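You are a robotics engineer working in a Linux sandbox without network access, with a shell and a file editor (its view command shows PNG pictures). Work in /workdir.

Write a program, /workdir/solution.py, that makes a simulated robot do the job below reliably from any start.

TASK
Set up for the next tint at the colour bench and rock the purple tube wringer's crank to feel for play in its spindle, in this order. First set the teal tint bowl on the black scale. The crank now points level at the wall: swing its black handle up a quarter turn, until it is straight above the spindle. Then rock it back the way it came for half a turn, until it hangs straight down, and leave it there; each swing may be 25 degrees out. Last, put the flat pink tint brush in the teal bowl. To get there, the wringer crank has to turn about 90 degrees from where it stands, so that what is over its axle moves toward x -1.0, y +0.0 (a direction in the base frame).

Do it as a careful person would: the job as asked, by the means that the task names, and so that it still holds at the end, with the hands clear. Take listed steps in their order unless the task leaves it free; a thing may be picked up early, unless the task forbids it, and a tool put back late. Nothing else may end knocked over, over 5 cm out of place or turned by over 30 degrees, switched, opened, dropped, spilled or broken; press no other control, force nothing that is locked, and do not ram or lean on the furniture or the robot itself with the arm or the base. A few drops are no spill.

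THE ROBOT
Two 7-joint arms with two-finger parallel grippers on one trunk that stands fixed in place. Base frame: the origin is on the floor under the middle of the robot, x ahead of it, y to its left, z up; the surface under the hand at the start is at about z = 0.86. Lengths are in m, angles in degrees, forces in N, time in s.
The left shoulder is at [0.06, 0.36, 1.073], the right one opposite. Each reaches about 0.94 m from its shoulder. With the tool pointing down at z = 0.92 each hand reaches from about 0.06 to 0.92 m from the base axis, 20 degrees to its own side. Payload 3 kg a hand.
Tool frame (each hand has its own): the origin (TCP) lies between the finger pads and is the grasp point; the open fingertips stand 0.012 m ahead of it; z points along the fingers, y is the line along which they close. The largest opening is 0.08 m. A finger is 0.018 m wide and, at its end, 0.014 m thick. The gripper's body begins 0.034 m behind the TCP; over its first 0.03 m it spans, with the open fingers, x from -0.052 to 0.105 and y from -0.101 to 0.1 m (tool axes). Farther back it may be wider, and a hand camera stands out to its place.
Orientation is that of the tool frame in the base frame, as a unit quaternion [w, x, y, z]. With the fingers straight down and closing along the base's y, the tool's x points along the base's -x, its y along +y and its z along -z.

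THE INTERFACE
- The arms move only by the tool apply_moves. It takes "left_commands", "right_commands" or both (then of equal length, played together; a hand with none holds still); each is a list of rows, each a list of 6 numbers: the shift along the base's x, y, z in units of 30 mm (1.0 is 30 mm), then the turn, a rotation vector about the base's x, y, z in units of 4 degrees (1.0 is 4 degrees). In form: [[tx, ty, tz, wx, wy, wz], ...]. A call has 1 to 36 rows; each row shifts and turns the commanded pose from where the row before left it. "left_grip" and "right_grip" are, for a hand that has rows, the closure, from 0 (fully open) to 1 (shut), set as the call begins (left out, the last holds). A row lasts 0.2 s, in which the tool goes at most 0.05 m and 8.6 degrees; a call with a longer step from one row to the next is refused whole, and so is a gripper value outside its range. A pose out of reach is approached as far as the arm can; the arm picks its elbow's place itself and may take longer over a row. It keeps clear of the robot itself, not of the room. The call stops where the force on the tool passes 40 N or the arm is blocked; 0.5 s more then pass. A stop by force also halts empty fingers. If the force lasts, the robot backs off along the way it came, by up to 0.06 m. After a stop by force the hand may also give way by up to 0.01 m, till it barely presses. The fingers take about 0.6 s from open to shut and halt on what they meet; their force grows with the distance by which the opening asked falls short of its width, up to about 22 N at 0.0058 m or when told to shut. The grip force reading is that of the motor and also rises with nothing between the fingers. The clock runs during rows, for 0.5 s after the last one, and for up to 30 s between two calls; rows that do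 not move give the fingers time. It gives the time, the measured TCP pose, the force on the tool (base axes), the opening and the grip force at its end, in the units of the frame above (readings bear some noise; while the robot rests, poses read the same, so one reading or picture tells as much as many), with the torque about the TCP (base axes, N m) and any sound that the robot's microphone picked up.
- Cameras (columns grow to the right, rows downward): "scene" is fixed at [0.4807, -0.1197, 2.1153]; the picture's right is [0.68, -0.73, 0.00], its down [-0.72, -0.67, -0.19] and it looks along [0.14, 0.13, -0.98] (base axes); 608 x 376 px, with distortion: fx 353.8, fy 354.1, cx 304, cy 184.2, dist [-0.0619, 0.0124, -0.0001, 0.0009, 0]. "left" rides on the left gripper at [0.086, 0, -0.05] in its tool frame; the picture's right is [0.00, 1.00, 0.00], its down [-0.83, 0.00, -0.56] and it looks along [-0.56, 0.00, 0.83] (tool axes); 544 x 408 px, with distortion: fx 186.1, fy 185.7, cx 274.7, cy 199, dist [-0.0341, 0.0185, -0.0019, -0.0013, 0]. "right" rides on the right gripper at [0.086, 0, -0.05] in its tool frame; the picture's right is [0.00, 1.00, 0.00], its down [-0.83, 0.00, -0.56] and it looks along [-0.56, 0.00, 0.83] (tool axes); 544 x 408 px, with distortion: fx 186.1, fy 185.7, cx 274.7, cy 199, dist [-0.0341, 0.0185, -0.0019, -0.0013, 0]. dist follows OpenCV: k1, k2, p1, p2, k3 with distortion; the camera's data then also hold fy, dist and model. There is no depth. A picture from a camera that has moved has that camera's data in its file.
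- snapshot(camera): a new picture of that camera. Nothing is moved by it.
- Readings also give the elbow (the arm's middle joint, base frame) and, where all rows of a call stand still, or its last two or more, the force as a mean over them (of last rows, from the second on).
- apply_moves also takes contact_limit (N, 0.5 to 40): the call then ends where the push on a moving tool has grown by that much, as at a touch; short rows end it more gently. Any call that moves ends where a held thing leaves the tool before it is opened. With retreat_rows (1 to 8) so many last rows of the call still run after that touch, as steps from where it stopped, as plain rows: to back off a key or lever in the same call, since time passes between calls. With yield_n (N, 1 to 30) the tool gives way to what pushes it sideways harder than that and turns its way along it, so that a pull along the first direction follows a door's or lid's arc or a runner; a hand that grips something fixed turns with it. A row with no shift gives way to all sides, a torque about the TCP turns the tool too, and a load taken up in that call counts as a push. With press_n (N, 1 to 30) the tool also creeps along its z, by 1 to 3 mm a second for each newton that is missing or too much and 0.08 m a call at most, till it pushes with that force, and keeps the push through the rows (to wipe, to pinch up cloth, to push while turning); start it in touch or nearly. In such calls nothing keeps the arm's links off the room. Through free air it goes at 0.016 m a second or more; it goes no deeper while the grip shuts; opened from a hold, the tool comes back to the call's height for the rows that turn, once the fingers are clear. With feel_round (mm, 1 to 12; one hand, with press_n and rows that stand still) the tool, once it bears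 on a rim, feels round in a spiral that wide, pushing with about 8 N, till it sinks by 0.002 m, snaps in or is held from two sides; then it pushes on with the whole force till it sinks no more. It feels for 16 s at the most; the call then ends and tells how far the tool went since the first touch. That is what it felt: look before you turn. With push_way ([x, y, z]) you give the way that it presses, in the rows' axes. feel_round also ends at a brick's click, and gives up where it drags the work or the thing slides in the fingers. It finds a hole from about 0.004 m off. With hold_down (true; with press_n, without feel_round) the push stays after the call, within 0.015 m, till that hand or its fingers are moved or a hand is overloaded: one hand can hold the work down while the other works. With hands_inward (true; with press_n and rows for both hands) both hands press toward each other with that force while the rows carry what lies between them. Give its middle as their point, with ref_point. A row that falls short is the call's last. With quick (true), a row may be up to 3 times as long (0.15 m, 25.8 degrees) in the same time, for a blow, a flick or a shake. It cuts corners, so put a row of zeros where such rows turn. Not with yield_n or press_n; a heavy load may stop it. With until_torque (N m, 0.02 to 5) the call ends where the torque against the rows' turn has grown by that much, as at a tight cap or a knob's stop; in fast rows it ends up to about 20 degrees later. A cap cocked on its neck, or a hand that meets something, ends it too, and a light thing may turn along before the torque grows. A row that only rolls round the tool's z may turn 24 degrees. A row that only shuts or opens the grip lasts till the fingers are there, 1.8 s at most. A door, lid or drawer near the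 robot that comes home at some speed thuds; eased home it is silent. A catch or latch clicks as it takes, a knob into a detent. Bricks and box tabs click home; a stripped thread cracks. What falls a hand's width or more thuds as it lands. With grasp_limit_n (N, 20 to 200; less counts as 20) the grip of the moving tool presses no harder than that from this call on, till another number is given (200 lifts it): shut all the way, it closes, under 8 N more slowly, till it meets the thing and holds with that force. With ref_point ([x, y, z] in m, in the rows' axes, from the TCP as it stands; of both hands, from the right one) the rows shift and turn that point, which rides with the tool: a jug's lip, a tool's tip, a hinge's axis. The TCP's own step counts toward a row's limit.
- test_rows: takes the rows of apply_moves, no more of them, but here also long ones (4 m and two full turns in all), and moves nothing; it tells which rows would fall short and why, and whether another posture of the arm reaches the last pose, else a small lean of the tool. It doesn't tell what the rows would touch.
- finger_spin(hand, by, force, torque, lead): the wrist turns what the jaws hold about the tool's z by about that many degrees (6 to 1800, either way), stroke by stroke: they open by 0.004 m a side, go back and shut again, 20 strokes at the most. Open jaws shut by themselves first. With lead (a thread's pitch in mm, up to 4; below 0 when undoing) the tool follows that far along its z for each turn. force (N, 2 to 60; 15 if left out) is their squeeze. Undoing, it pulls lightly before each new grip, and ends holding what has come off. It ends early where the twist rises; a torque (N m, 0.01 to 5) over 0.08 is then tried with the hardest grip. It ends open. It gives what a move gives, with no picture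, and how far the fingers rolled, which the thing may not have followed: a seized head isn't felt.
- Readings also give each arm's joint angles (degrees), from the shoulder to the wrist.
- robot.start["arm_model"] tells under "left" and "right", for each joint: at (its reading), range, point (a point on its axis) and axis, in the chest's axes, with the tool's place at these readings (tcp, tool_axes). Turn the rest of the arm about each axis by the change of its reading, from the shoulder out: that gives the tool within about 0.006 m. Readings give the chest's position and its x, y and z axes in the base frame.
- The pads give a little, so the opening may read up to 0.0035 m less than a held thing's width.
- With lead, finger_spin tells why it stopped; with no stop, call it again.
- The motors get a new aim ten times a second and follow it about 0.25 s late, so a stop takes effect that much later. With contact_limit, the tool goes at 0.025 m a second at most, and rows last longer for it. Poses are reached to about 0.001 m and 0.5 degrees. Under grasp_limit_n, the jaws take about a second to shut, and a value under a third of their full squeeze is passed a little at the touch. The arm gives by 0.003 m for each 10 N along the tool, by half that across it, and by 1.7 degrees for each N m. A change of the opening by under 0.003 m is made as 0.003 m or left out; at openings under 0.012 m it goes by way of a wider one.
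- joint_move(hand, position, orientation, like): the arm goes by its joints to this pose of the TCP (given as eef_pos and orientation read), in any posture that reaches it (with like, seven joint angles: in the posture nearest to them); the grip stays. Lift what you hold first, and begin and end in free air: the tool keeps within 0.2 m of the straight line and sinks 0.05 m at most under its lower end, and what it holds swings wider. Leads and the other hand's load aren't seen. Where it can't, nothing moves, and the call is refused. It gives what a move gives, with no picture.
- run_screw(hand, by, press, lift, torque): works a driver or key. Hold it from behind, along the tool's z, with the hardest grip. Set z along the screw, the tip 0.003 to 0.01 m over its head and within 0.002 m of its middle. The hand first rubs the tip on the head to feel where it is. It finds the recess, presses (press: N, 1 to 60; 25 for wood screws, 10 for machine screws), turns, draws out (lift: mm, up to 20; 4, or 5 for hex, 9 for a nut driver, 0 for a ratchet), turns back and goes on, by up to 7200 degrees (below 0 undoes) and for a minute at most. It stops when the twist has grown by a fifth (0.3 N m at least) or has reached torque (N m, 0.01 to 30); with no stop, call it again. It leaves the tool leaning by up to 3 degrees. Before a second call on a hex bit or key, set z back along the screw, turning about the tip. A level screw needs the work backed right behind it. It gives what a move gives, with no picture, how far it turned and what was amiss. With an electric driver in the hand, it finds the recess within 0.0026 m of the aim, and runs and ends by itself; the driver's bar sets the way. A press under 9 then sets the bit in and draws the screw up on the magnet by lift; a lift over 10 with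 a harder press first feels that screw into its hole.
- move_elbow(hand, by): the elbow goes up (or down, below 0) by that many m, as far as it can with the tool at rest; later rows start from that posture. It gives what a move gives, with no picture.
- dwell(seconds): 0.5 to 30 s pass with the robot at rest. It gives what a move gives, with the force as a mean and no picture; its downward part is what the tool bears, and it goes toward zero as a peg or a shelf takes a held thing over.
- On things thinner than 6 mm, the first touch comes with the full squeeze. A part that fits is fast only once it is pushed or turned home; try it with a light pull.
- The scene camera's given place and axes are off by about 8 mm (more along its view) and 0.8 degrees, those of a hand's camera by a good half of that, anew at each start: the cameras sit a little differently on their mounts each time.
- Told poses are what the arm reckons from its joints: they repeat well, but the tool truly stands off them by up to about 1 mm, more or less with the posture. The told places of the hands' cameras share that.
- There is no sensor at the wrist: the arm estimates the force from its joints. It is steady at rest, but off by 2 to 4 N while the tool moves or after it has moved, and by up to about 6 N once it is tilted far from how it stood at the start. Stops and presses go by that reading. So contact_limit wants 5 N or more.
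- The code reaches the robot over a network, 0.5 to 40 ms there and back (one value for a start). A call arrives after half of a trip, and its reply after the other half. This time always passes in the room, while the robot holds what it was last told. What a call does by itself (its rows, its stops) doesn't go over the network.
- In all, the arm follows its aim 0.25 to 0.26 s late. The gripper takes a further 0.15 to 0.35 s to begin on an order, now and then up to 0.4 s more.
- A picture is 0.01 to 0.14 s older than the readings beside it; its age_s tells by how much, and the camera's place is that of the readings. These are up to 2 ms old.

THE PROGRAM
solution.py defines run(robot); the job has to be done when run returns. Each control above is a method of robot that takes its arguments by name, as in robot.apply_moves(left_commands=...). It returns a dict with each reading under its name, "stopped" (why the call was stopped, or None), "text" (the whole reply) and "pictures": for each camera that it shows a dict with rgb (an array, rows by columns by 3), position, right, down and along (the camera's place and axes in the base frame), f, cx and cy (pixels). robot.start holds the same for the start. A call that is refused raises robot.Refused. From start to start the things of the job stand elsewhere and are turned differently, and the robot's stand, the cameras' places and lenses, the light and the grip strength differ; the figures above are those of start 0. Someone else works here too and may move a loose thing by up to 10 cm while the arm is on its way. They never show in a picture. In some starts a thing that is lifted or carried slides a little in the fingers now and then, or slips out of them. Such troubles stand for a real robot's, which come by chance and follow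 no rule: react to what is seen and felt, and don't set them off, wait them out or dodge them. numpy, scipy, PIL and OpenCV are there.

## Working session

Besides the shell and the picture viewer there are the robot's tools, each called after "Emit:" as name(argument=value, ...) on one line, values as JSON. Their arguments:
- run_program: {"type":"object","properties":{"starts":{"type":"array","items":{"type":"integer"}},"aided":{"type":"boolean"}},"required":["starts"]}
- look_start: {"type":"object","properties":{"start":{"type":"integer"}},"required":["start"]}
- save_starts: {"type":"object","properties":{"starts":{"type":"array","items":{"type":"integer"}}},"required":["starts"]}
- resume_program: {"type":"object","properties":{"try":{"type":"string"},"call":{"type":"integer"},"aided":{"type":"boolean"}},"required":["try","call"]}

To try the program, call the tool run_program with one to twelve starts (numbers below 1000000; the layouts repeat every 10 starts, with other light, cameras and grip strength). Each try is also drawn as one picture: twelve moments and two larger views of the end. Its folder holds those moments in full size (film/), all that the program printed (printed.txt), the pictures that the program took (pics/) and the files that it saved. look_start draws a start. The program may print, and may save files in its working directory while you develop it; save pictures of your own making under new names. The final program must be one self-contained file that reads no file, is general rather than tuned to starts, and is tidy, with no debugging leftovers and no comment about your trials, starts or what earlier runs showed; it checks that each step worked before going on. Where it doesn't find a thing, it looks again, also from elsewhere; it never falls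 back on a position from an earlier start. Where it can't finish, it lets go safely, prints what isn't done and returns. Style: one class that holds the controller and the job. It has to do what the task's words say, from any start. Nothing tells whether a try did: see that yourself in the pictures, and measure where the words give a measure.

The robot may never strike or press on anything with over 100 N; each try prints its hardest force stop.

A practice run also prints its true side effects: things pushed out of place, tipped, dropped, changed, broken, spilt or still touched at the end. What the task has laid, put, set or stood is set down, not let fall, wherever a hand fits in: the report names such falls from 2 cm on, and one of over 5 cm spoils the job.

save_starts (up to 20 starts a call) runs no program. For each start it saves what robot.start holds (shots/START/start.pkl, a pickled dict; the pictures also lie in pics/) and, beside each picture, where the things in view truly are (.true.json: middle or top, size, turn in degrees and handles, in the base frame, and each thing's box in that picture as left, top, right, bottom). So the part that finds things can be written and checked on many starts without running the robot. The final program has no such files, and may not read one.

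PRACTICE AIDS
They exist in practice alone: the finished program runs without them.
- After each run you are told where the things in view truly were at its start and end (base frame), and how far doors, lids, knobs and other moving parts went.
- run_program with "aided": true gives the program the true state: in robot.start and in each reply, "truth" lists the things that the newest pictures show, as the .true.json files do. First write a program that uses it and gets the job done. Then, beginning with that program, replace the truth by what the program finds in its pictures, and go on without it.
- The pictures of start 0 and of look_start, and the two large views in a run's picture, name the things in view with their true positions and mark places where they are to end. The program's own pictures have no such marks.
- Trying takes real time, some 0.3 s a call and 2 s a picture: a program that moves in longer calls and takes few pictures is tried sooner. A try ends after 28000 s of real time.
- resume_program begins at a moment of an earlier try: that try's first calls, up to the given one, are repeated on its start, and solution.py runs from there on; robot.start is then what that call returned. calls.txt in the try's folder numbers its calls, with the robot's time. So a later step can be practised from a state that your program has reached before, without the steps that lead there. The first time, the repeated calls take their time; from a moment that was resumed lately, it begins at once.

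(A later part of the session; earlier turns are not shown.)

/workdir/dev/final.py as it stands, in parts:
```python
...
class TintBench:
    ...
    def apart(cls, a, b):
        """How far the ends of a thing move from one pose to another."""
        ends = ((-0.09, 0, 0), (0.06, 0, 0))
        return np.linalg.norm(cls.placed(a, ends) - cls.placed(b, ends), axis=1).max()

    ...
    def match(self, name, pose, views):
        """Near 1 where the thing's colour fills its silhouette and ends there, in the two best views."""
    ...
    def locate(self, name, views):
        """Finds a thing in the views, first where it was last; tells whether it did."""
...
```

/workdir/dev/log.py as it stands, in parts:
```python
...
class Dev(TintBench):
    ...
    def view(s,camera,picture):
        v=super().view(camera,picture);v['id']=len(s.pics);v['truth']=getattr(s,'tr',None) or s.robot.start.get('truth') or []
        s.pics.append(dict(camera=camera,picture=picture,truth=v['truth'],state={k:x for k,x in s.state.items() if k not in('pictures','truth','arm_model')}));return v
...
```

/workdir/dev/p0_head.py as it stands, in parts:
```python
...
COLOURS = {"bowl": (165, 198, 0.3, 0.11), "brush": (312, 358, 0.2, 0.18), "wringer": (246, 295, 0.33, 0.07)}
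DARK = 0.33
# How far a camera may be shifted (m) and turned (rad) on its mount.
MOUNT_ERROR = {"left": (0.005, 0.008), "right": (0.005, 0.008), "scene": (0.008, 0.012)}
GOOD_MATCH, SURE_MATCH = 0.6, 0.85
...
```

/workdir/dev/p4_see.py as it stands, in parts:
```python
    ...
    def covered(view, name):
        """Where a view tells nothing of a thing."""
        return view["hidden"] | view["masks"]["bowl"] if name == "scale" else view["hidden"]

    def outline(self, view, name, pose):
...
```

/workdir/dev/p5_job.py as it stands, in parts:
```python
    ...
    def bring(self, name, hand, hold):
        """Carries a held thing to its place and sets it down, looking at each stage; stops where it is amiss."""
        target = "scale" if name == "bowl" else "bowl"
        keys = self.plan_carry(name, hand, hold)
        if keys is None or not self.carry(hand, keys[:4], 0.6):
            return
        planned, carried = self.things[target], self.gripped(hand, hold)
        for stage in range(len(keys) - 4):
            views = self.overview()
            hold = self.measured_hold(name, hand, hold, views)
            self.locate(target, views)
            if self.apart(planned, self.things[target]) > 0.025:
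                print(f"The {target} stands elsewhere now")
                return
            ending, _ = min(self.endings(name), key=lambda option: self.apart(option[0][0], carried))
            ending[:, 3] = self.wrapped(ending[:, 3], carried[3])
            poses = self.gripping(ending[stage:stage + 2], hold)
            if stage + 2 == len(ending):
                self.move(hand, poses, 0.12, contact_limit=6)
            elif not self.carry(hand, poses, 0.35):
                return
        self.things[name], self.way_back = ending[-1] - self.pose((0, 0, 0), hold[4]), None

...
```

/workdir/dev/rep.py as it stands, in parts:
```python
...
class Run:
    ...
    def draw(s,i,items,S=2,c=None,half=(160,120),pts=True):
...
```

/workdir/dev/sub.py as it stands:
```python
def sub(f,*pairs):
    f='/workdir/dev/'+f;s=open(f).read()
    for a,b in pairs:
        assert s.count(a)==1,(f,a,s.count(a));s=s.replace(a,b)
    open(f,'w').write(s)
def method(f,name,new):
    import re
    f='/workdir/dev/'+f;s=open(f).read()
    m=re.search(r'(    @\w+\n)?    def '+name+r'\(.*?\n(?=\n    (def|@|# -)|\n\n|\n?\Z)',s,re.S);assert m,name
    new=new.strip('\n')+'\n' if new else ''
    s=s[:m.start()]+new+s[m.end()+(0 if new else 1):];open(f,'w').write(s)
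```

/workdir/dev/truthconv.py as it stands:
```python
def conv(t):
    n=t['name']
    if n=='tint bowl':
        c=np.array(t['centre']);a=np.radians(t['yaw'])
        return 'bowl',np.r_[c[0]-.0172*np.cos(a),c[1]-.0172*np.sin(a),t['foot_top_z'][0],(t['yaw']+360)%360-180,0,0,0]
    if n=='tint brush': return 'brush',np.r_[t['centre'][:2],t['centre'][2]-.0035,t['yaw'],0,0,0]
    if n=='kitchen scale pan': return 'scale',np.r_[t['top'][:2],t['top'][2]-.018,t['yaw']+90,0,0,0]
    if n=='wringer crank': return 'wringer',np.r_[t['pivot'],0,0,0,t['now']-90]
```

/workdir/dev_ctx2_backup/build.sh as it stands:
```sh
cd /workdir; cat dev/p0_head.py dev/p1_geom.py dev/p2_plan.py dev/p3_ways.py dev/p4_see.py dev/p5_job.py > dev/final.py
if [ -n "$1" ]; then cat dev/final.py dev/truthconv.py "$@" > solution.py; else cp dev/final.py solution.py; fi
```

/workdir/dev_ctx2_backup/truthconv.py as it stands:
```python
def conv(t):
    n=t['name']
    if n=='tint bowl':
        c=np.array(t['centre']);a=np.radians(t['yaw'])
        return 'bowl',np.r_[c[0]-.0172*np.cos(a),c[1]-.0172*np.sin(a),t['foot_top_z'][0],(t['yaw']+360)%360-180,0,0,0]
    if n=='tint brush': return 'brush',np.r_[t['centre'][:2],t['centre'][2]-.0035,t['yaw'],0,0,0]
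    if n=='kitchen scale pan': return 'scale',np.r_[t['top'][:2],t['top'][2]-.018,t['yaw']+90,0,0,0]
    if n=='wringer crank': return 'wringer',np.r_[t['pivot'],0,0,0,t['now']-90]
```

```bash
cd /workdir; for s in 22 26; do echo == $s; grep -v '   move\|   width' runs/011_start$s/log.txt | cut -c1-200 | head -70; done; cat dev/rep.py dev/t_loc.py
```

```text
== 22
   5.9 locate wringer ['s0', 'r1', 'l2', 'l3', 'r4', 's5'] True 0.99 err [ 2.7 -1.1  0.   0.1  0.   0.   0. ] tilt None now 90.0
   5.9 locate scale ['s0', 'r1', 'l2', 'l3', 'r4', 's5'] True 0.9 err [ 3.8 -6.   0.   3.1  0.   0.   0. ] tilt None now None
   5.9 locate bowl ['s0', 'r1', 'l2', 'l3', 'r4', 's5'] True 1.0 err [ 0.6 -1.9  0.   1.1  0.   0.   0. ] tilt 0 now None
   5.9 locate brush ['s0', 'r1', 'l2', 'l3', 'r4', 's5'] True 1.0 err [ 0.2 -1.2  0.5  0.   0.   0.   0. ] tilt 0 now None
   5.9 mounts 2 [  1.6   4.8 -11.7  -0.    0.    0.3] [-1.4  4.6  2.7 -0.  -0.1  0.2] [ 2.3  4.1  4.5 -0.2 -1.3 -0.2]
   5.9 survey wringer err [-1.  1.  0.  0.  0.  0.  0.] tilt None now 90.0
   5.9 survey scale err [ 1.2 -1.3  0.   1.5  0.   0.   0. ] tilt None now None
   5.9 survey bowl err [ 0.8 -2.1  0.   1.1  0.   0.   0. ] tilt 0 now None
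   5.9 survey brush err [ 0.1 -1.6  0.5  0.1  0.   0.   0. ] tilt 0 now None
   5.9 locate scale ['l6', 'r7', 's8'] True 0.9 err [ 1.2 -1.3  0.   1.5  0.   0.   0. ] tilt None now None
   5.9 locate bowl ['l6', 'r7', 's8'] True 1.0 err [ 0.8 -2.1  0.   1.1  0.   0.   0. ] tilt 0 now None
   5.9 plan 0.26 min 0.26 ('left', [-0.085, 0.052, 24.0, 0.0, 0.0], 'hd', -92, 1)
  18.2 locate bowl ['l9'] True 1.0 err [-1.8  0.6  0.   0.6  0.   0.   0. ] tilt 0 now None
  20.1 approach bowl 10 True err [-2.1  0.5  0.   0.5  0.   0.   0. ] tilt 0 now None
  26.3 plan 0.11 min 0.11 ('left', [-0.085, 0.052, 24.0, 0.0, 0.0], 'hd', -93, 1)
  31.8 hold bowl 11 [-85.  52.  24.   0.   0.]  0.92 err [-0.6 -1.7  1.  -1.5  0.   0.   0. ] tilt 1 now None
  31.8 locate scale ['l11', 'r12', 's13'] True 0.81 err [-3.6 -2.3  0.   1.9  0.   0.   0. ] tilt None now None
  35.5 hold bowl 14 [-85.1  57.3  22.6   0.    0. ] SLID 0.87 err [ 0.2 -0.7 -2.1 -1.1  1.4  0.   0. ] tilt 0 now None
  35.5 locate scale ['l14', 'r15', 's16'] True 0.81 err [-2.5 -1.9  0.   0.   0.   0.   0. ] tilt None now None
  38.4 hold bowl 17 [-85.1  57.3  22.6   0.    0. ]  0.82 err [ 0.3 -1.6 -1.  -1.   0.   0.   0. ] tilt 2 now None
  38.4 locate scale ['l17', 'r18', 's19'] True 0.82 err [-2.5 -1.9  0.   0.   0.   0.   0. ] tilt None now None
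  49.5 locate scale ['l20', 'r21', 's22'] True 0.87 err [-2.5 -1.9  0.   0.   0.   0.   0. ] tilt None now None
  49.5 locate bowl ['l20', 'r21', 's22'] True 1.0 err [-0.7 -1.6 -2.  -1.   0.   0.   0. ] tilt 0 now None
  49.5 plan 2.53 min 2.53 ('right', [75.0, 0.15, 45.0, -90.0], 'hd', 0, 0)
  59.1 crank [23] True [0.91, 0.98] -1 err [ 0.2 -2.  -2.1  1.3  0.   0.  -0.8] tilt None now 90.0
  61.2 crank [23, 24] True [0.91, 0.98] 0 err [-0.7 -1.9 -1.6  0.4  0.   0.  -0.3] tilt None now 90.0
  86.8 crank [25] True [0.89, 1.0] -80 err [-1.6 -1.8 -1.4 -0.1  0.   0.   1. ] tilt None now 9.3
  89.0 crank [25, 26] True [0.9, 0.99] -80 err [-1.6 -1.8 -1.6 -0.1  0.   0.   0.9] tilt None now 9.3
  98.1 locate scale ['l27', 'r28', 's29'] True 0.87 err [-2.5 -1.9  0.   0.   0.   0.   0. ] tilt None now None
  98.1 locate bowl ['l27', 'r28', 's29'] True 0.99 err [-0.7 -1.6 -2.  -1.   0.   0.   0. ] tilt 0 now None
  98.1 locate brush ['l27', 'r28', 's29'] True 1.0 err [ 0.1 -1.6  0.5  0.1  0.   0.   0. ] tilt 0 now None
  98.1 plan 0.68 min 0.68 ('left', [-0.07, 0.015, 18.0, 0.0, 0.0], 'hd', 0, 0)
 106.9 locate brush ['l30'] True 1.0 err [ 0.1 -1.6  0.5  0.1  0.   0.   0. ] tilt 0 now None
 108.7 approach brush 31 True err [-1.8 -0.6  0.5  0.1  0.   0.   0. ] tilt 0 now None
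 114.9 plan 0.08 min 0.08 ('left', [-0.07, 0.015, 18.0, 0.0, 0.0], 'hd', 0, 0)
 117.2 hold brush 32 [-70.   15.4  18.    0.    0. ]  0.93 err [-1.9  0.6  0.1  0.   5.   0.   0. ] tilt 5 now None
 117.2 locate bowl ['l32', 'r33', 's34'] True 0.95 err [-0.7 -1.6 -2.  -1.   0.   0.   0. ] tilt 0 now None
 120.4 hold brush 35 [-70.   15.4  18.    0.    0. ]  0.91 err [-2.5 -0.4 -1.   0.   0.   0.   0. ] tilt 1 now None
 120.4 locate bowl ['l35', 'r36', 's37'] True 0.79 err [ 1.4  0.3  0.  31.8  0.   0.   0. ] tilt 0 now None
 135.6 locate scale ['l38', 'r39', 's40'] True 0.87 err [-2.5 -1.9  0.   0.   0.   0.   0. ] tilt None now None
 135.6 locate bowl ['l38', 'r39', 's40'] True 0.98 err [ 0.1  0.7  0.  11.9  0.   0.   0. ] tilt 0 now None
 135.6 locate brush ['l38', 'r39', 's40'] True 1.0 err [-1.8  0.4  0.5  0.1  0.   0.   0. ] tilt 0 now None
 135.6 plan 0.68 min 0.68 ('left', [-0.07, 0.015, 18.0, 0.0, 0.0], 'hd', 0, 0)
 144.4 locate brush ['l41'] True 1.0 err [-1.8  0.4  0.5  0.1  0.   0.   0. ] tilt 0 now None
 146.3 approach brush 42 True err [-1.4 -0.5  0.5  0.5  0.   0.   0. ] tilt 0 now None
 152.5 plan 0.08 min 0.08 ('left', [-0.07, 0.015, 18.0, 0.0, 0.0], 'hd', 0, 0)
 154.8 hold brush 43 [-70.   15.4  18.    0.    0. ]  0.93 err [-1.1 -0.2 -0.9  0.   5.   0.   0. ] tilt 5 now None
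 154.8 locate bowl ['l43', 'r44', 's45'] True 0.96 err [-0.1  0.2  0.   1.9  0.   0.   0. ] tilt 0 now None
 158.0 hold brush 46 [-70.   15.4  18.    0.    0. ]  0.91 err [-1.9 -0.6 -1.   0.   0.   0.   0. ] tilt 1 now None
 158.0 locate bowl ['l46', 'r47', 's48'] True 0.8 err [ 1.5  0.2  0.  31.2  0.   0.   0. ] tilt 0 now None
 173.4 locate scale ['l49', 'r50', 's51'] True 0.87 err [-2.5 -1.9  0.   0.   0.   0.   0. ] tilt None now None
 173.4 locate bowl ['l49', 'r50', 's51'] True 0.98 err [ 0.2  0.6  0.  11.5  0.   0.   0. ] tilt 0 now None
 173.4 locate brush ['l49', 'r50', 's51'] True 1.0 err [-1.4 -0.5  0.5 -0.5  0.   0.   0. ] tilt 0 now None
 173.4 plan 0.68 min 0.68 ('left', [-0.07, 0.015, 18.0, 0.0, 0.0], 'hd', 0, 0)
 182.1 locate brush ['l52'] True 1.0 err [-1.4 -0.5  0.5 -0.5  0.   0.   0. ] tilt 0 now None
 184.0 approach brush 53 True err [-1.8 -1.1  0.5 -0.2  0.   0.   0. ] tilt 0 now None
 190.4 plan 0.08 min 0.08 ('left', [-0.07, 0.015, 18.0, 0.0, 0.0], 'hd', 0, 0)
 192.7 hold brush 54 [-70.   15.4  18.    0.    0. ]  0.93 err [-1.  -1.2  0.1  0.   5.   0.   0. ] tilt 5 now None
 192.7 locate bowl ['l54', 'r55', 's56'] True 0.96 err [-0.1  0.1  0.   1.9  0.   0.   0. ] tilt 0 now None
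 195.8 hold brush 57 [-70.   15.4  18.    0.    0. ]  0.91 err [-0.9  0.3  0.   0.   0.   0.   0. ] tilt 0 now None
 195.8 locate bowl ['l57', 'r58', 's59'] True 0.81 err [ 1.4  0.1  0.  37.6  0.   0.   0. ] tilt 0 now None
 211.2 locate scale ['l60', 'r61', 's62'] True 0.87 err [-2.5 -1.9  0.   0.   0.   0.   0. ] tilt None now None
 211.2 locate bowl ['l60', 'r61', 's62'] True 1.0 err [-0.3  0.5  0.   3.3  0.   0.   0. ] tilt 0 now None
 211.2 locate brush ['l60', 'r61', 's62'] True 1.0 err [-1.8 -0.1  0.5 -0.2  0.   0.   0. ] tilt 0 now None
 211.2 plan 0.67 min 0.67 ('left', [-0.055, 0.015, 18.0, 0.0, 0.0], 'hd', 0, 0)
 220.1 locate brush ['l63'] True 1.0 err [-1.8 -0.1  0.5 -0.2  0.   0.   0. ] tilt 0 now None
 221.9 approach brush 64 True err [-1.5 -0.   0.5 -0.3  0.   0.   0. ] tilt 0 now None
 228.1 plan 0.24 min 0.24 ('left', [-0.055, 0.015, 18.0, 0.0, 0.0], 'hd', 0, 0)
 230.4 hold brush 65 [-55.   15.4  18.    0.    0. ]  0.93 err [-1.5 -0.4  0.1  0.   5.   0.   0. ] tilt 5 now None
 230.4 locate bowl ['l65', 'r66', 's67'] True 0.96 err [-0.3  0.5  0.   3.3  0.   0.   0. ] tilt 0 now None
== 26
   6.4 locate wringer ['s0', 'r1', 'l2', 'l3', 'r4', 's5'] True 0.99 err [-2.  -1.7  0.   0.   0.   0.   0. ] tilt None now 90.0
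   6.4 locate scale ['s0', 'r1', 'l2', 'l3', 'r4', 's5'] True 0.92 err [-0.2 -1.1  0.   0.7  0.   0.   0. ] tilt None now None
   6.4 locate bowl ['s0', 'r1', 'l2', 'l3', 'r4', 's5'] True 1.0 err [-0.1 -3.2  0.   0.5  0.   0.   0. ] tilt 0 now None
   6.4 locate brush ['s0', 'r1', 'l2', 'l3', 'r4', 's5'] True 1.0 err [-1.7 -1.7  0.5  0.8  0.   0.   0. ] tilt 0 now None
   6.4 mounts 2 [-4.9 -3.2  3.1  0.2  0.1 -0.4] [-2.4 -2.5 -5.9  0.3 -0.3 -0.4] [-4.6 -3.  11.7  0.1 -0.1 -0.4]
   6.4 survey wringer err [-0.5 -2.4  0.  -0.5  0.   0.   0. ] tilt None now 90.0
   6.4 survey scale err [ 2.4 -4.6  0.   0.2  0.   0.   0. ] tilt None now None
   6.4 survey bowl err [ 0.6 -2.8  0.   0.1  0.   0.   0. ] tilt 0 now None
   6.4 survey brush err [ 1.6 -2.7  0.5 -0.1  0.   0.   0. ] tilt 0 now None
   6.4 locate scale ['l6', 'r7', 's8'] True 0.91 err [ 2.4 -4.6  0.   0.2  0.   0.   0. ] tilt None now None
   6.4 locate bowl ['l6', 'r7', 's8'] True 1.0 err [ 0.6 -2.8  0.   0.1  0.   0.   0. ] tilt 0 now None
   6.4 plan 0.38 min 0.38 ('right', [-0.085, 0.052, 24.0, 0.0, 0.0], 'hd', 26, 0)
  17.8 locate bowl ['r9'] True 1.0 err [-2.1 -2.4  0.  -0.4  0.   0.   0. ] tilt 0 now None
  19.6 approach bowl 10 True err [-2.8 -2.8  0.  -0.4  0.   0.   0. ] tilt 0 now None
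  26.3 plan 0.27 min 0.27 ('right', [-0.085, 0.052, 24.0, 0.0, 0.0], 'hd', 25, 0)
  31.9 hold bowl 11 [-90.   58.3  22.1   0.    0. ] SLID 0.88 err [ 4.1 -3.2 -1.4 -0.8  1.9  0.   0. ] tilt 0 now None
  31.9 locate scale ['l11', 'r12', 's13'] True 0.93 err [ 2.4 -4.6  0.   0.2  0.   0.   0. ] tilt None now None
  35.4 hold bowl 14 [-90.   58.3  22.1   0.    0. ]  0.85 err [ 3.3 -1.7 -1.  -0.8  0.   0.   0. ] tilt 2 now None
  35.4 locate scale ['l14', 'r15', 's16'] True 0.84 err [ 2.4 -4.6  0.   0.2  0.   0.   0. ] tilt None now None
  38.3 hold bowl 17 [-90.   58.3  22.1   0.    0. ]  0.79 err [ 4.3 -1.5  0.  -0.8  0.   0.   0. ] tilt 2 now None
  38.3 locate scale ['l17', 'r18', 's19'] True 0.8 err [ 0.3 -4.   0.  -0.7  0.   0.   0. ] tilt None now None
  50.3 locate scale ['l20', 'r21', 's22'] True 0.87 err [ 0.3 -4.   0.  -0.7  0.   0.   0. ] tilt None now None
  50.3 locate bowl ['l20', 'r21', 's22'] True 0.99 err [ 3.8 -2.7 -2.  -0.7  0.   0.   0. ] tilt 0 now None
  50.3 plan 2.23 min 2.23 ('left', [75.0, 0.3, 45.0, -90.0], 'hd', 0, 0)
  59.1 crank [23] True [0.9, 0.98] -1 err [ 1.  -1.7  1.7  0.9  0.   0.  -1.2] tilt None now 90.0
  61.2 crank [23, 24] True [0.89, 0.98] -1 err [ 0.3 -1.9  2.2  0.2  0.   0.  -1. ] tilt None now 90.0
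  86.2 crank [25] True [0.84, 1.0] -83 err [ 0.7 -1.6  2.  -0.3  0.   0.  -0.7] tilt None now 7.8
  88.3 crank [25, 26] True [0.85, 1.0] -83 err [ 0.6 -1.8  1.9 -0.3  0.   0.  -0.6] tilt None now 7.8
  96.2 locate scale ['l27', 'r28', 's29'] True 0.87 err [ 0.3 -4.   0.  -0.7  0.   0.   0. ] tilt None now None
  96.2 locate bowl ['l27', 'r28', 's29'] True 0.98 err [ 3.8 -2.7 -2.  -0.7  0.   0.   0. ] tilt 0 now None
  96.2 locate brush ['l27', 'r28', 's29'] True 1.0 err [ 1.6 -2.7  0.5 -0.1  0.   0.   0. ] tilt 0 now None
  96.2 plan 0.91 min 0.91 ('left', [-0.055, 0.015, 18.0, 0.0, 0.0], 'hd', 0, 0)
 104.8 locate brush ['l30'] True 0.99 err [ 1.6 -2.7  0.5 -0.1  0.   0.   0. ] tilt 0 now None
 106.7 approach brush 31 True err [ 0.5 -1.1  0.5 -0.4  0.   0.   0. ] tilt 0 now None
 113.0 plan 0.59 min 0.59 ('left', [-0.055, 0.015, 18.0, 0.0, 0.0], 'hd', 0, 0)
 115.3 hold brush 32 [-55.   15.4  18.    0.    0. ]  0.92 err [-0.4 -1.2  0.1 -0.7  5.   0.   0. ] tilt 5 now None
 115.3 locate bowl ['l32', 'r33', 's34'] True 0.95 err [ 0.1 -1.   0.   0.6  0.   0.   0. ] tilt 0 now None
 118.5 hold brush 35 [-55.   15.4  18.    0.    0. ]  0.89 err [0.3 0.5 0.  0.3 0.  0.  0. ] tilt 1 now None
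 118.5 locate bowl ['l35', 'r36', 's37'] True 0.81 err [ 2.1  0.5  0.  29.3  0.   0.   0. ] tilt 0 now None
 133.6 locate scale ['l38', 'r39', 's40'] True 0.86 err [ 0.3 -4.   0.  -0.7  0.   0.   0. ] tilt None now None
 133.6 locate bowl ['l38', 'r39', 's40'] True 0.99 err [-0.5 -0.9  0.   2.6  0.   0.   0. ] tilt 0 now None
 133.6 locate brush ['l38', 'r39', 's40'] True 1.0 err [ 0.5 -0.1  0.5 -0.4  0.   0.   0. ] tilt 0 now None
 133.6 plan 0.81 min 0.81 ('left', [-0.055, 0.015, 18.0, 0.0, 0.0], 'hd', 0, 0)
 142.8 locate brush ['l41'] True 1.0 err [ 0.5 -0.1  0.5 -0.4  0.   0.   0. ] tilt 0 now None
 144.7 approach brush 42 True err [ 0.9 -1.   0.5 -0.4  0.   0.   0. ] tilt 0 now None
 150.8 plan 0.48 min 0.48 ('left', [-0.055, 0.015, 18.0, 0.0, 0.0], 'hd', 0, 0)
 153.1 hold brush 43 [-55.   15.4  18.    0.    0. ]  0.92 err [ 0.3 -0.3  1.1 -0.7  5.   0.   0. ] tilt 5 now None
 153.1 locate bowl ['l43', 'r44', 's45'] True 0.95 err [-0.5 -0.9  0.   2.6  0.   0.   0. ] tilt 0 now None
 156.2 hold brush 46 [-55.   15.4  18.    0.    0. ]  0.88 err [ 0.7 -0.4  1.  -0.7  0.   0.   0. ] tilt 0 now None
 156.2 locate bowl ['l46', 'r47', 's48'] True 0.79 err [ 1.5 -0.2  0.  31.8  0.   0.   0. ] tilt 0 now None
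 171.1 locate scale ['l49', 'r50', 's51'] True 0.86 err [ 0.3 -4.   0.  -0.7  0.   0.   0. ] tilt None now None
 171.1 locate bowl ['l49', 'r50', 's51'] True 0.99 err [-0.2 -0.8  0.   3.6  0.   0.   0. ] tilt 0 now None
 171.1 locate brush ['l49', 'r50', 's51'] True 1.0 err [-0.1  0.   0.5 -0.4  0.   0.   0. ] tilt 0 now None
 171.1 plan 0.81 min 0.81 ('left', [-0.055, 0.015, 18.0, 0.0, 0.0], 'hd', 0, 0)
 179.9 locate brush ['l52'] True 1.0 err [-0.1  0.   0.5 -0.4  0.   0.   0. ] tilt 0 now None
 181.8 approach brush 53 True err [ 0.3 -0.8  0.5 -0.6  0.   0.   0. ] tilt 0 now None
 187.9 plan 0.48 min 0.48 ('left', [-0.055, 0.015, 18.0, 0.0, 0.0], 'hd', 0, 0)
 190.2 hold brush 54 [-55.   15.4  18.    0.    0. ]  0.93 err [ 0.7 -0.2 -0.9 -0.7  5.   0.   0. ] tilt 5 now None
 190.2 locate bowl ['l54', 'r55', 's56'] True 0.95 err [-0.2 -0.8  0.   3.6  0.   0.   0. ] tilt 0 now None
 193.3 hold brush 57 [-55.   15.4  18.    0.    0. ]  0.9 err [ 1.  -1.3  0.  -0.7  0.   0.   0. ] tilt 0 now None
 193.3 locate bowl ['l57', 'r58', 's59'] True 0.83 err [ 1.9 -0.3  0.  24.8  0.   0.   0. ] tilt 0 now None
 208.4 locate scale ['l60', 'r61', 's62'] True 0.87 err [ 0.3 -4.   0.  -0.7  0.   0.   0. ] tilt None now None
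 208.4 locate bowl ['l60', 'r61', 's62'] True 0.99 err [-0.1 -0.7  0.   5.4  0.   0.   0. ] tilt 0 now None
 208.4 locate brush ['l60', 'r61', 's62'] True 1.0 err [ 0.3 -0.8  0.5 -0.6  0.   0.   0. ] tilt 0 now None
 208.4 plan 0.81 min 0.81 ('left', [-0.055, 0.015, 18.0, 0.0, 0.0], 'hd', 0, 0)
 217.5 locate brush ['l63'] True 1.0 err [ 0.3 -0.8  0.5 -0.6  0.   0.   0. ] tilt 0 now None
 219.3 approach brush 64 True err [ 0.3 -1.2  0.5 -0.4  0.   0.   0. ] tilt 0 now None
 225.4 plan 0.48 min 0.48 ('left', [-0.055, 0.015, 18.0, 0.0, 0.0], 'hd', 0, 0)
 227.7 hold brush 65 [-55.   15.4  18.    0.    0. ]  0.93 err [ 0.8 -1.2  0.1 -0.7  5.   0.   0. ] tilt 5 now None
 227.7 locate bowl ['l65', 'r66', 's67'] True 0.95 err [-0.5 -1.3  0.   0.7  0.   0.   0. ] tilt 0 now None
import sys,time,pickle,copy,numpy as np
sys.path.insert(0,'/workdir/dev')
from mont import mont
exec(open('/workdir/dev/final.py').read());exec(open('/workdir/dev/truthconv.py').read())
np.set_printoptions(precision=1,suppress=True,linewidth=200)
class R: Refused=KeyError
class Run:
    def __init__(s,d):
        s.d=d;s.D=pickle.load(open(f'/workdir/runs/{d}/log.pkl','rb'));r=R();r.start=s.D['start'];s.b=TintBench(r);s.b.clutter=s.D['clutter'];s.cache={}
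        s.b.mounts={k:np.r_[m,np.zeros(6-len(m))] for k,m in s.D['log'][-1]['mounts'].items()};s.b.things=copy.deepcopy(s.D['log'][-1]['things'])
    def view(s,i):
        if i not in s.cache:
            if len(s.cache)>40:s.cache.clear()
            p=s.D['pics'][i];s.b.state=p['state'];v=s.b.view(p['camera'],p['picture']);v['truth']=p['truth'];v['id']=i;s.cache[i]=v
        return s.cache[i]
    def recal(s):
        for e in s.D['log']:
            if e['kind']=='calibrate':
                c=s.D['pics'][e['views'][0]]['camera'];s.b.mounts[c]=np.zeros(3);s.cache={};s.b.calibrate([s.view(i) for i in e['views']])
        s.cache={}
    def true(s,i,name,near=None):
        C=[(conv(t)[1],t) for t in s.D['pics'][i]['truth'] if conv(t) and conv(t)[0]==name]
        if not C:return None,None
        if near is None:
            e=[e for e in s.D['log'] if name in e['things'] and max(e['views'])>=i] or s.D['log'][-1:];near=e[0]['things'][name]
        return min(C,key=lambda c:np.linalg.norm(c[0][:2]-near[:2]))
    def draw(s,i,items,S=2,c=None,half=(160,120),pts=True):
        p=s.D['pics'][i]['picture'];v=s.view(i);b=s.b
        im=cv2.undistort(p['rgb'],v['lens'],np.array(p['dist']))[...,::-1]
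        if c is None:c=b.project(v,np.vstack(b.parts(*items[0][:2]))).mean(0)
        x0,y0=np.clip(np.int32(c)-half,0,np.array(im.shape[1::-1])-2*np.array(half))
        im=cv2.resize((255*(im[y0:y0+2*half[1],x0:x0+2*half[0]]/255.)**.7).astype(np.uint8),None,fx=S,fy=S,interpolation=cv2.INTER_CUBIC)
        for name,pose,*col in items:
            if pts:
                for q in b.outline(v,name,pose):im[tuple(np.clip(np.int32((q-[x0,y0]+.5)*S)[::-1],0,np.array(im.shape[:2])-1))]=(0,0,255)
            for part in b.parts(name,pose):cv2.polylines(im,[np.int32(((cv2.convexHull(b.project(v,part))-[x0,y0]+.5)*S-.5)*4)],True,col[0] if col else (0,255,0),1,cv2.LINE_AA,2)
        cv2.putText(im,f'{s.d} {i}',(3,14),0,.5,(0,255,255));return im
# replay every logged locate with the present code; show those that end off the truth
exec(open('/workdir/dev/rep.py').read())
import glob,os
for d in sorted(glob.glob('/workdir/runs/'+sys.argv[1])):
    d=os.path.basename(d);r=Run(d);b=r.b;n=0;t0=time.time()
    for e in r.D['log']:
        if e['kind']!='locate' or max(e['views'])>(int(sys.argv[2]) if len(sys.argv)>2 else 999):continue
        V=[r.view(i) for i in e['views']];name=e['name'];b.things=copy.deepcopy(e['things']);ok=b.locate(name,V);n+=1
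        p=b.things.get(name);C=[(conv(t)[1],t) for v in V[::-1] for t in v['truth'] if conv(t) and conv(t)[0]==name]
        if not C or p is None:print(d,name,e['views'],ok,'no truth');continue
        T,t=min(C,key=lambda c:round(np.linalg.norm(c[0][:2]-p[:2]),1));x=p-T;x[:3]*=1e3;x[3]=b.wrapped(x[3])
        if not ok or np.abs(x[:2]).max()>8 or abs(x[3])>6:print(d,name,e['views'],ok,round(b.match(name,p,V),2),x,t.get('tilt'))
    print(d,n,round(time.time()-t0))
```

```bash
cd /workdir; cat > /tmp/a.py <<'E'
exec(open('/workdir/dev/rep.py').read())
r=Run('011_start22');b=r.b
L=[e for e in r.D['log'] if e['kind']=='locate' and e['name']=='bowl']
e=[e for e in L if e['views'][0]==35][0];n=[x for x in L if x['views'][0]==38][0]
ims=[r.draw(i,[('bowl',e['things']['bowl'],(0,255,0)),('bowl',n['things']['bowl'],(255,0,255))],S=2,half=(130,110)) for i in (35,36,37)]
cv2.imwrite('/tmp/v.png',np.hstack(ims))
E
python3 /tmp/a.py
```

```text
(no output)
```

View /tmp/v.png

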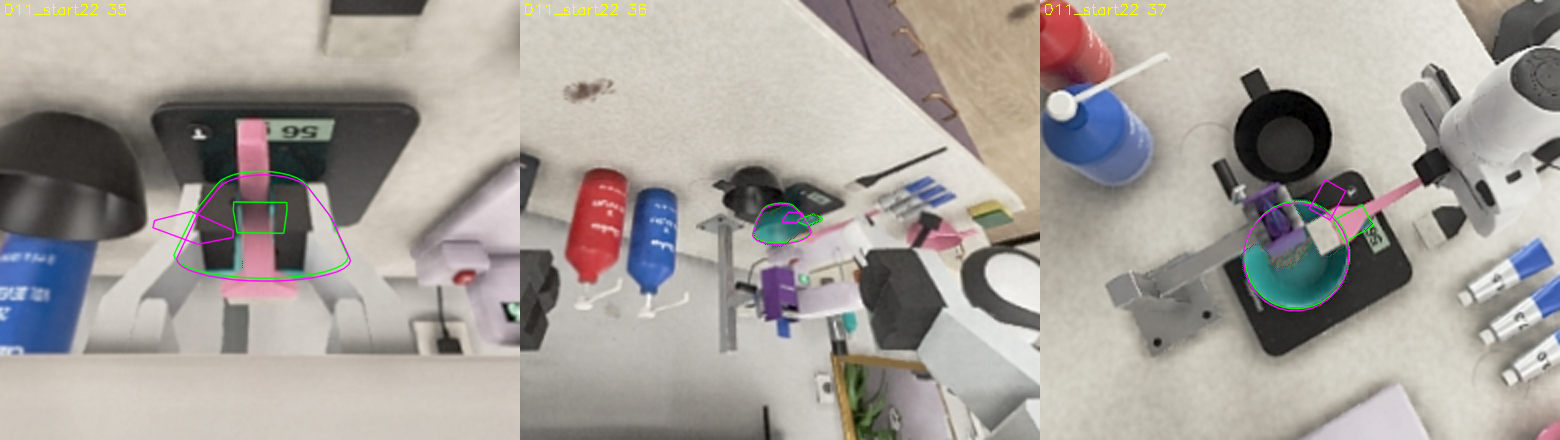

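```bash
cd /workdir; cat dev/t_hold2.py; grep -h 'hold bowl' runs/01[01]_*/log.txt | grep SLID | cut -c1-150; grep -h 'hold brush' runs/01[01]_*/log.txt | grep SLID | cut -c1-150; cat runs/011_start23/printed.txt
```

```text
exec(open('/workdir/dev/rep.py').read())
import glob,os,io,contextlib
for d in sorted(glob.glob('/workdir/runs/'+sys.argv[1])):
    d=os.path.basename(d);r=Run(d);b=r.b;P=r.D['pics']
    if len(r.D['log'][-1]['mounts']['left'])==3:
        b.things={};b.mounts={k:np.zeros(6) for k in CAMERAS}
        V=[r.view(i) for i in range(6)];Q=[b.find_pads([v for v in V if v['camera']==h]) for h in HANDS]
        for n in('wringer','scale','bowl','brush'):assert b.locate(n,V)
        b.calibrate(V,Q)
    for e in r.D['log']:
        if e['kind']!='hold':continue
        ids=e['views'];i=ids[0]
        if len(ids)==1:
            ids=[i,i+1,i+2]
            if i+2>=len(P) or P[i+2]['state']['t']!=P[i]['state']['t'] or i>50:continue
        b.at=e['at'];hold=tuple(e['hold'])+(0,)*(5-len(e['hold']));V=[r.view(k) for k in ids];n=e['name']
        with contextlib.redirect_stdout(io.StringIO()):h=b.measured_hold(n,e['hand'],hold,V)
        p=b.gripped(e['hand'],h);C=[t for v in V for t in v['truth'] if conv(t) and conv(t)[0]==n];t=min(C,key=lambda t:np.linalg.norm(np.array(t['centre'])-p[:3]))
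        c=b.placed(p,(0,0,.0035) if n=='brush' else(-.0172,0,.028))
        print(d,n,i,'change',(np.array(h)-hold)[:3]*(1e3,1e3,1),'pitch',round(p[4],1),'true',t['tilt'],'centre err',(c-t['centre'])*1e3,'m',[round(float(b.match(n,p,[v])),2) for v in V])
  66.3 hold bowl 20 [-80.   51.7  20.5   0.    0. ] SLID err [-6.4  0.7  5.9 -0.1 -2.5  0.   0. ] tilt 3 now None
  33.2 hold bowl 11 [-86.3  56.5  16.4   0.    0. ] SLID 0.89 err [ 1.8  0.5 -1.  -0.4  1.6  0.   0. ] tilt 0 now None
  32.3 hold bowl 11 [-86.7  58.1  15.8   0.    0. ] SLID 0.81 err [ 5.3  3.2 -2.7  1.   2.2  0.   0. ] tilt 0 now None
  35.5 hold bowl 14 [-85.1  57.3  22.6   0.    0. ] SLID 0.87 err [ 0.2 -0.7 -2.1 -1.1  1.4  0.   0. ] tilt 0 now None
  35.8 hold bowl 14 [-85.1  52.8   5.3   0.    0. ] SLID 0.85 err [-2.5  0.8  3.6 -0.5 -5.3  0.   0. ] tilt 5 now None
  31.4 hold bowl 11 [-88.5  56.9  22.1   0.    0. ] SLID 0.91 err [ 4.5  0.6 -1.   0.4  1.9  0.   0. ] tilt 0 now None
  30.7 hold bowl 11 [-86.4  56.3  16.3   0.    0. ] SLID 0.97 err [ 4.  -3.5 -0.7 -1.6  1.7  0.   0. ] tilt 0 now None
  31.9 hold bowl 11 [-90.   58.3  22.1   0.    0. ] SLID 0.88 err [ 4.1 -3.2 -1.4 -0.8  1.9  0.   0. ] tilt 0 now None
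  41.5 hold bowl 14 [-84.2  53.4  12.3   0.    0. ] SLID 0.58 err [ 0.1 -1.5 -4.6 -0.4 -2.3  0.   0. ] tilt 0 now None
  31.7 hold bowl 11 [-87.3  55.7  22.4   0.    0. ] SLID 0.95 err [ 2.6  1.5 -0.2  0.1  1.6  0.   0. ] tilt 1 now None
 189.8 hold brush 48 [-72.8  17.4  17.5   0.    0. ] SLID err [  0.1  -0.4  -1.8   0.  -22.5   0.    0. ] tilt 23 now None
 186.3 hold brush 51 [-73.9  18.6  23.4   0.    0. ] SLID err [  1.    0.3  -2.9   0.7 -22.4   0.    0. ] tilt 23 now None
 123.7 hold brush 38 [-59.7  17.9  23.3   0.    0. ] SLID 0.9 err [  0.4   0.7  -2.6  -0.2 -19.3   0.    0. ] tilt 20 now None
 141.0 hold brush 37 [-72.1  15.9  21.2   0.    0. ] SLID 0.91 err [ 0.4  0.3 -0.3  0.2  1.8  0.   0. ] tilt 1 now None
 195.3 hold brush 46 [-30.   14.7  18.5   0.    0. ] SLID 0.94 err [-2.1  0.2  1.1 -0.6  4.5  0.   0. ] tilt 5 now None
 256.9 hold brush 63 [-29.4  13.7  18.2   0.    0. ] SLID 0.86 err [-2.2  0.1  1.6  0.4 -0.2  0.   0. ] tilt 1 now None
 416.7 hold brush 93 [-26.3  10.7  19.9   0.    0. ] SLID 0.9 err [-5.6  1.   2.1 -0.6  3.1  0.   0. ] tilt 5 now None
 419.8 hold brush 96 [-28.5  13.8  18.7   0.    0. ] SLID 0.83 err [-3.9 -0.4  1.5 -0.6  1.3  0.   0. ] tilt 3 now None
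The bowl has slid in the fingers
Done: set the teal bowl on the scale
Done: rock the wringer's crank
The right hand stopped short: stopped in row 7 (right hand): the held thing left the tool; the commanded pose is now the measured one
The brush has slid in the fingers
Done: put the pink brush in the bowl
```

```bash
cd /workdir; python3 - <<'E'
import sys;sys.path.insert(0,'/workdir/dev')
from sub import *
sub('p4_see.py',('''        return view["hidden"] | view["masks"]["bowl"] if name == "scale" else view["hidden"]
''','''        return np.any([view["hidden"], *(view["masks"][other] for other in COVERED_BY.get(name, ()))], 0)
'''))
sub('p0_head.py',('''DARK = 0.33
''','''DARK = 0.33
COVERED_BY = {"scale": ("bowl",), "bowl": ("brush", "wringer")}
'''))
sub('p5_job.py',('''            if self.apart(planned, self.things[target]) > 0.025:
                print(f"The {target} stands''','''            if np.linalg.norm(self.things[target][:3] - planned[:3]) > 0.025:
                print(f"The {target} stands'''))
E
sh dev/build.sh dev/log.py; time python3 dev/t_loc.py '011_start2[2467]' 70
```

```text
011_start22 bowl [38, 39, 40] True 0.98 [ 0.1  0.7  0.  12.2  0.   0.   0. ] 0
011_start22 bowl [49, 50, 51] True 0.98 [ 0.2  0.6  0.  11.5  0.   0.   0. ] 0
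011_start22 36 8
011_start24 34 7
011_start26 36 7
011_start27 scale [11, 12, 13] True 0.76 [-19.5  -3.7   0.    0.6   0.    0.    0. ] None
011_start27 bowl [38, 39, 40] True 0.92 [ 0.8  2.8  0.  54.1  0.   0.   0. ] 0
011_start27 bowl [41, 42, 43] True 0.89 [ 0.8  2.8  0.  53.5  0.   0.   0. ] 0
011_start27 bowl [46, 47, 48] True 0.88 [-0.9  2.3  0.  57.2  0.   0.   0. ] 0
011_start27 bowl [49, 50, 51] True 0.89 [-2.1 -0.2  0.  58.6  0.   0.   0. ] 0
011_start27 bowl [52, 53, 54] True 0.67 [ -9.7  -2.3   0.4 149.7  -6.4   3.9   0. ] 0
011_start27 bowl [55, 56, 57] True 0.86 [-5.1 -1.1  0.  74.9  0.   0.   0. ] 0
011_start27 bowl [60, 61, 62] True 0.89 [-1.   2.2  0.  74.7  0.   0.   0. ] 0
011_start27 bowl [63, 64, 65] True 0.88 [-3.8 -0.1  0.  76.   0.   0.   0. ] 0
011_start27 bowl [66, 67, 68] True 0.77 [  -6.4   -0.5   -2.9 -168.1    4.6    0.9    0. ] 0
011_start27 34 8
real	0m29.944s
user	0m30.254s
sys	0m0.630s
```

```bash
cd /workdir; grep -v '   move\|   width' runs/011_start27/log.txt | cut -c1-170 | sed -n 10,48p; cat > /tmp/a.py <<'E'
exec(open('/workdir/dev/rep.py').read())
r=Run('011_start27');b=r.b
e=[e for e in r.D['log'] if e['kind']=='locate' and e['name']=='scale' and e['views'][0]==11][0]
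b.things=copy.deepcopy(e['things']);V=[r.view(i) for i in e['views']];b.locate('scale',V)
print([b.match('scale',p,[v]) for p in (e['things']['scale'],b.things['scale']) for v in V])
A=np.hstack([r.draw(i,[('scale',e['things']['scale'],(0,255,0)),('scale',b.things['scale'],(255,0,255))],S=2,half=(130,110)) for i in e['views']])
e=[e for e in r.D['log'] if e['kind']=='locate' and e['name']=='bowl' and e['views'][0]==38][0]
B=np.hstack([r.draw(i,[('bowl',e['things']['bowl'],(0,255,0))],S=2,half=(130,110)) for i in e['views']])
cv2.imwrite('/tmp/v.png',np.vstack([A,B]))
E
python3 /tmp/a.py
```

```text
   6.0 locate scale ['l6', 'r7', 's8'] True 0.89 err [ 2.  -3.8  0.   0.5  0.   0.   0. ] tilt None now None
   6.0 locate bowl ['l6', 'r7', 's8'] True 0.99 err [-1.2 -1.9  0.   0.1  0.   0.   0. ] tilt 0 now None
   6.0 plan 0.56 min 0.56 ('left', [-0.085, 0.052, 10.0, 0.0, 0.0], 'hd', -186, -14)
  19.8 locate bowl ['l9'] True 1.0 err [-5.   0.6  0.   0.3  0.   0.   0. ] tilt 0 now None
  21.6 approach bowl 10 True err [-5.2  0.5  0.   0.2  0.   0.   0. ] tilt 0 now None
  28.4 plan 0.34 min 0.34 ('left', [-0.085, 0.052, 10.0, 0.0, 0.0], 'hd', -186, -14)
  37.7 hold bowl 11 [-85.  52.  10.   0.   0.]  0.82 err [ 3.5 -2.2  0.  -0.5  0.   0.   0. ] tilt 0 now None
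  37.7 locate scale ['l11', 'r12', 's13'] True 0.76 err [-19.5  -3.7   0.    0.6   0.    0.    0. ] tilt None now None
  41.5 hold bowl 14 [-84.2  53.4  12.3   0.    0. ] SLID 0.58 err [ 0.1 -1.5 -4.6 -0.4 -2.3  0.   0. ] tilt 0 now None
  41.5 locate scale ['l14', 'r15', 's16'] True 0.84 err [-5.6 -2.7  0.  -0.2  0.   0.   0. ] tilt None now None
  44.5 hold bowl 17 [-84.2  53.4  12.3   0.    0. ]  0.58 err [ 1.7 -1.2 -1.  -0.2  0.   0.   0. ] tilt 2 now None
  44.5 locate scale ['l17', 'r18', 's19'] True 0.79 err [-0.9 -1.2  0.   0.4  0.   0.   0. ] tilt None now None
  55.0 locate scale ['l20', 'r21', 's22'] True 0.87 err [-0.9 -1.2  0.   0.4  0.   0.   0. ] tilt None now None
  55.0 locate bowl ['l20', 'r21', 's22'] True 1.0 err [ 1.6 -1.1 -2.  -0.6  0.   0.   0. ] tilt 0 now None
  55.0 plan 2.53 min 2.53 ('right', [75.0, 0.15, 45.0, -90.0], 'hd', 0, 0)
  64.2 crank [23] True [0.91, 1.0] 0 err [-0.   0.1 -2.6  1.4  0.   0.  -0.4] tilt None now 90.0
  66.3 crank [23, 24] True [0.89, 0.99] 0 err [-1.9 -1.3 -1.8  0.2  0.   0.  -0.4] tilt None now 90.0
  91.1 crank [25] True [0.9, 0.96] -84 err [-1.9 -1.  -1.8  0.1  0.   0.  -0.8] tilt None now 7.0
  93.2 crank [25, 26] True [0.9, 0.95] -83 err [-1.8 -0.9 -2.1 -0.   0.   0.  -0.1] tilt None now 7.0
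 102.0 locate scale ['l27', 'r28', 's29'] True 0.87 err [-0.9 -1.2  0.   0.4  0.   0.   0. ] tilt None now None
 102.0 locate bowl ['l27', 'r28', 's29'] True 1.0 err [ 1.6 -1.1 -2.  -0.6  0.   0.   0. ] tilt 0 now None
 102.0 locate brush ['l27', 'r28', 's29'] True 0.99 err [-1.7 -2.   0.5  0.1  0.   0.   0. ] tilt 0 now None
 102.0 plan 1.79 min 1.79 ('left', [-0.07, 0.015, 18.0, -180.0, 0.0], 'hd', 192, 0)
 110.9 locate brush ['l30'] True 1.0 err [ 0.4 -0.6  5.9  0.3  2.8  0.   0. ] tilt 0 now None
 114.1 locate brush ['l32'] True 1.0 err [-3.  -1.5  0.5  0.1  0.   0.   0. ] tilt 0 now None
 114.1 plan 1.65 min 1.65 ('left', [-0.07, 0.015, 10.0, 0.0, 0.0], 'hd', -167, 0)
 123.7 locate brush ['l33'] True 1.0 err [-3.  -1.5  0.5  0.1  0.   0.   0. ] tilt 0 now None
 125.6 approach brush 34 True err [-4.8 -0.   0.5 -0.1  0.   0.   0. ] tilt 0 now None
 131.6 plan 0.95 min 0.95 ('left', [-0.07, 0.015, 10.0, 0.0, 0.0], 'hd', -168, 0)
 140.8 hold brush 35 [-70.   14.6  10.    0.    0. ]  0.83 err [ 2.9  0.3  0.1 -0.6  5.   0.   0. ] tilt 5 now None
 140.8 locate bowl ['l35', 'r36', 's37'] True 0.98 err [-1.1  1.4  0.   1.9  0.   0.   0. ] tilt 0 now None
 143.9 hold brush 38 [-70.   14.6  10.    0.    0. ]  0.69 err [ 4.6 -1.6  0.  -0.6  0.   0.   0. ] tilt 0 now None
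 143.9 locate bowl ['l38', 'r39', 's40'] True 0.91 err [ 0.8  2.8  0.  53.5  0.   0.   0. ] tilt 0 now None
 168.0 locate scale ['l41', 'r42', 's43'] True 0.87 err [-0.9 -1.2  0.   0.4  0.   0.   0. ] tilt None now None
 168.0 locate bowl ['l41', 'r42', 's43'] True 0.9 err [ 0.8  2.8  0.  53.5  0.   0.   0. ] tilt 0 now None
 168.0 locate brush ['l41', 'r42', 's43'] True 0.99 err [-4.8 -1.   0.5 -0.1  0.   0.   0. ] tilt 0 now None
 168.0 plan 1.7 min 1.7 ('left', [-0.035, 0.015, 18.0, 0.0, 0.0], 'hd', -168, 0)
 178.3 locate brush ['l44'] True 1.0 err [-4.8 -1.   0.5 -0.1  0.   0.   0. ] tilt 0 now None
 180.2 approach brush 45 True err [-4.5 -0.3  0.5 -0.1  0.   0.   0. ] tilt 0 now None
[0.0, np.float64(0.7537916402371005), np.float64(0.8051453993469918), 0.0, np.float64(0.7497242214908315), np.float64(0.7779435268218057)]
```

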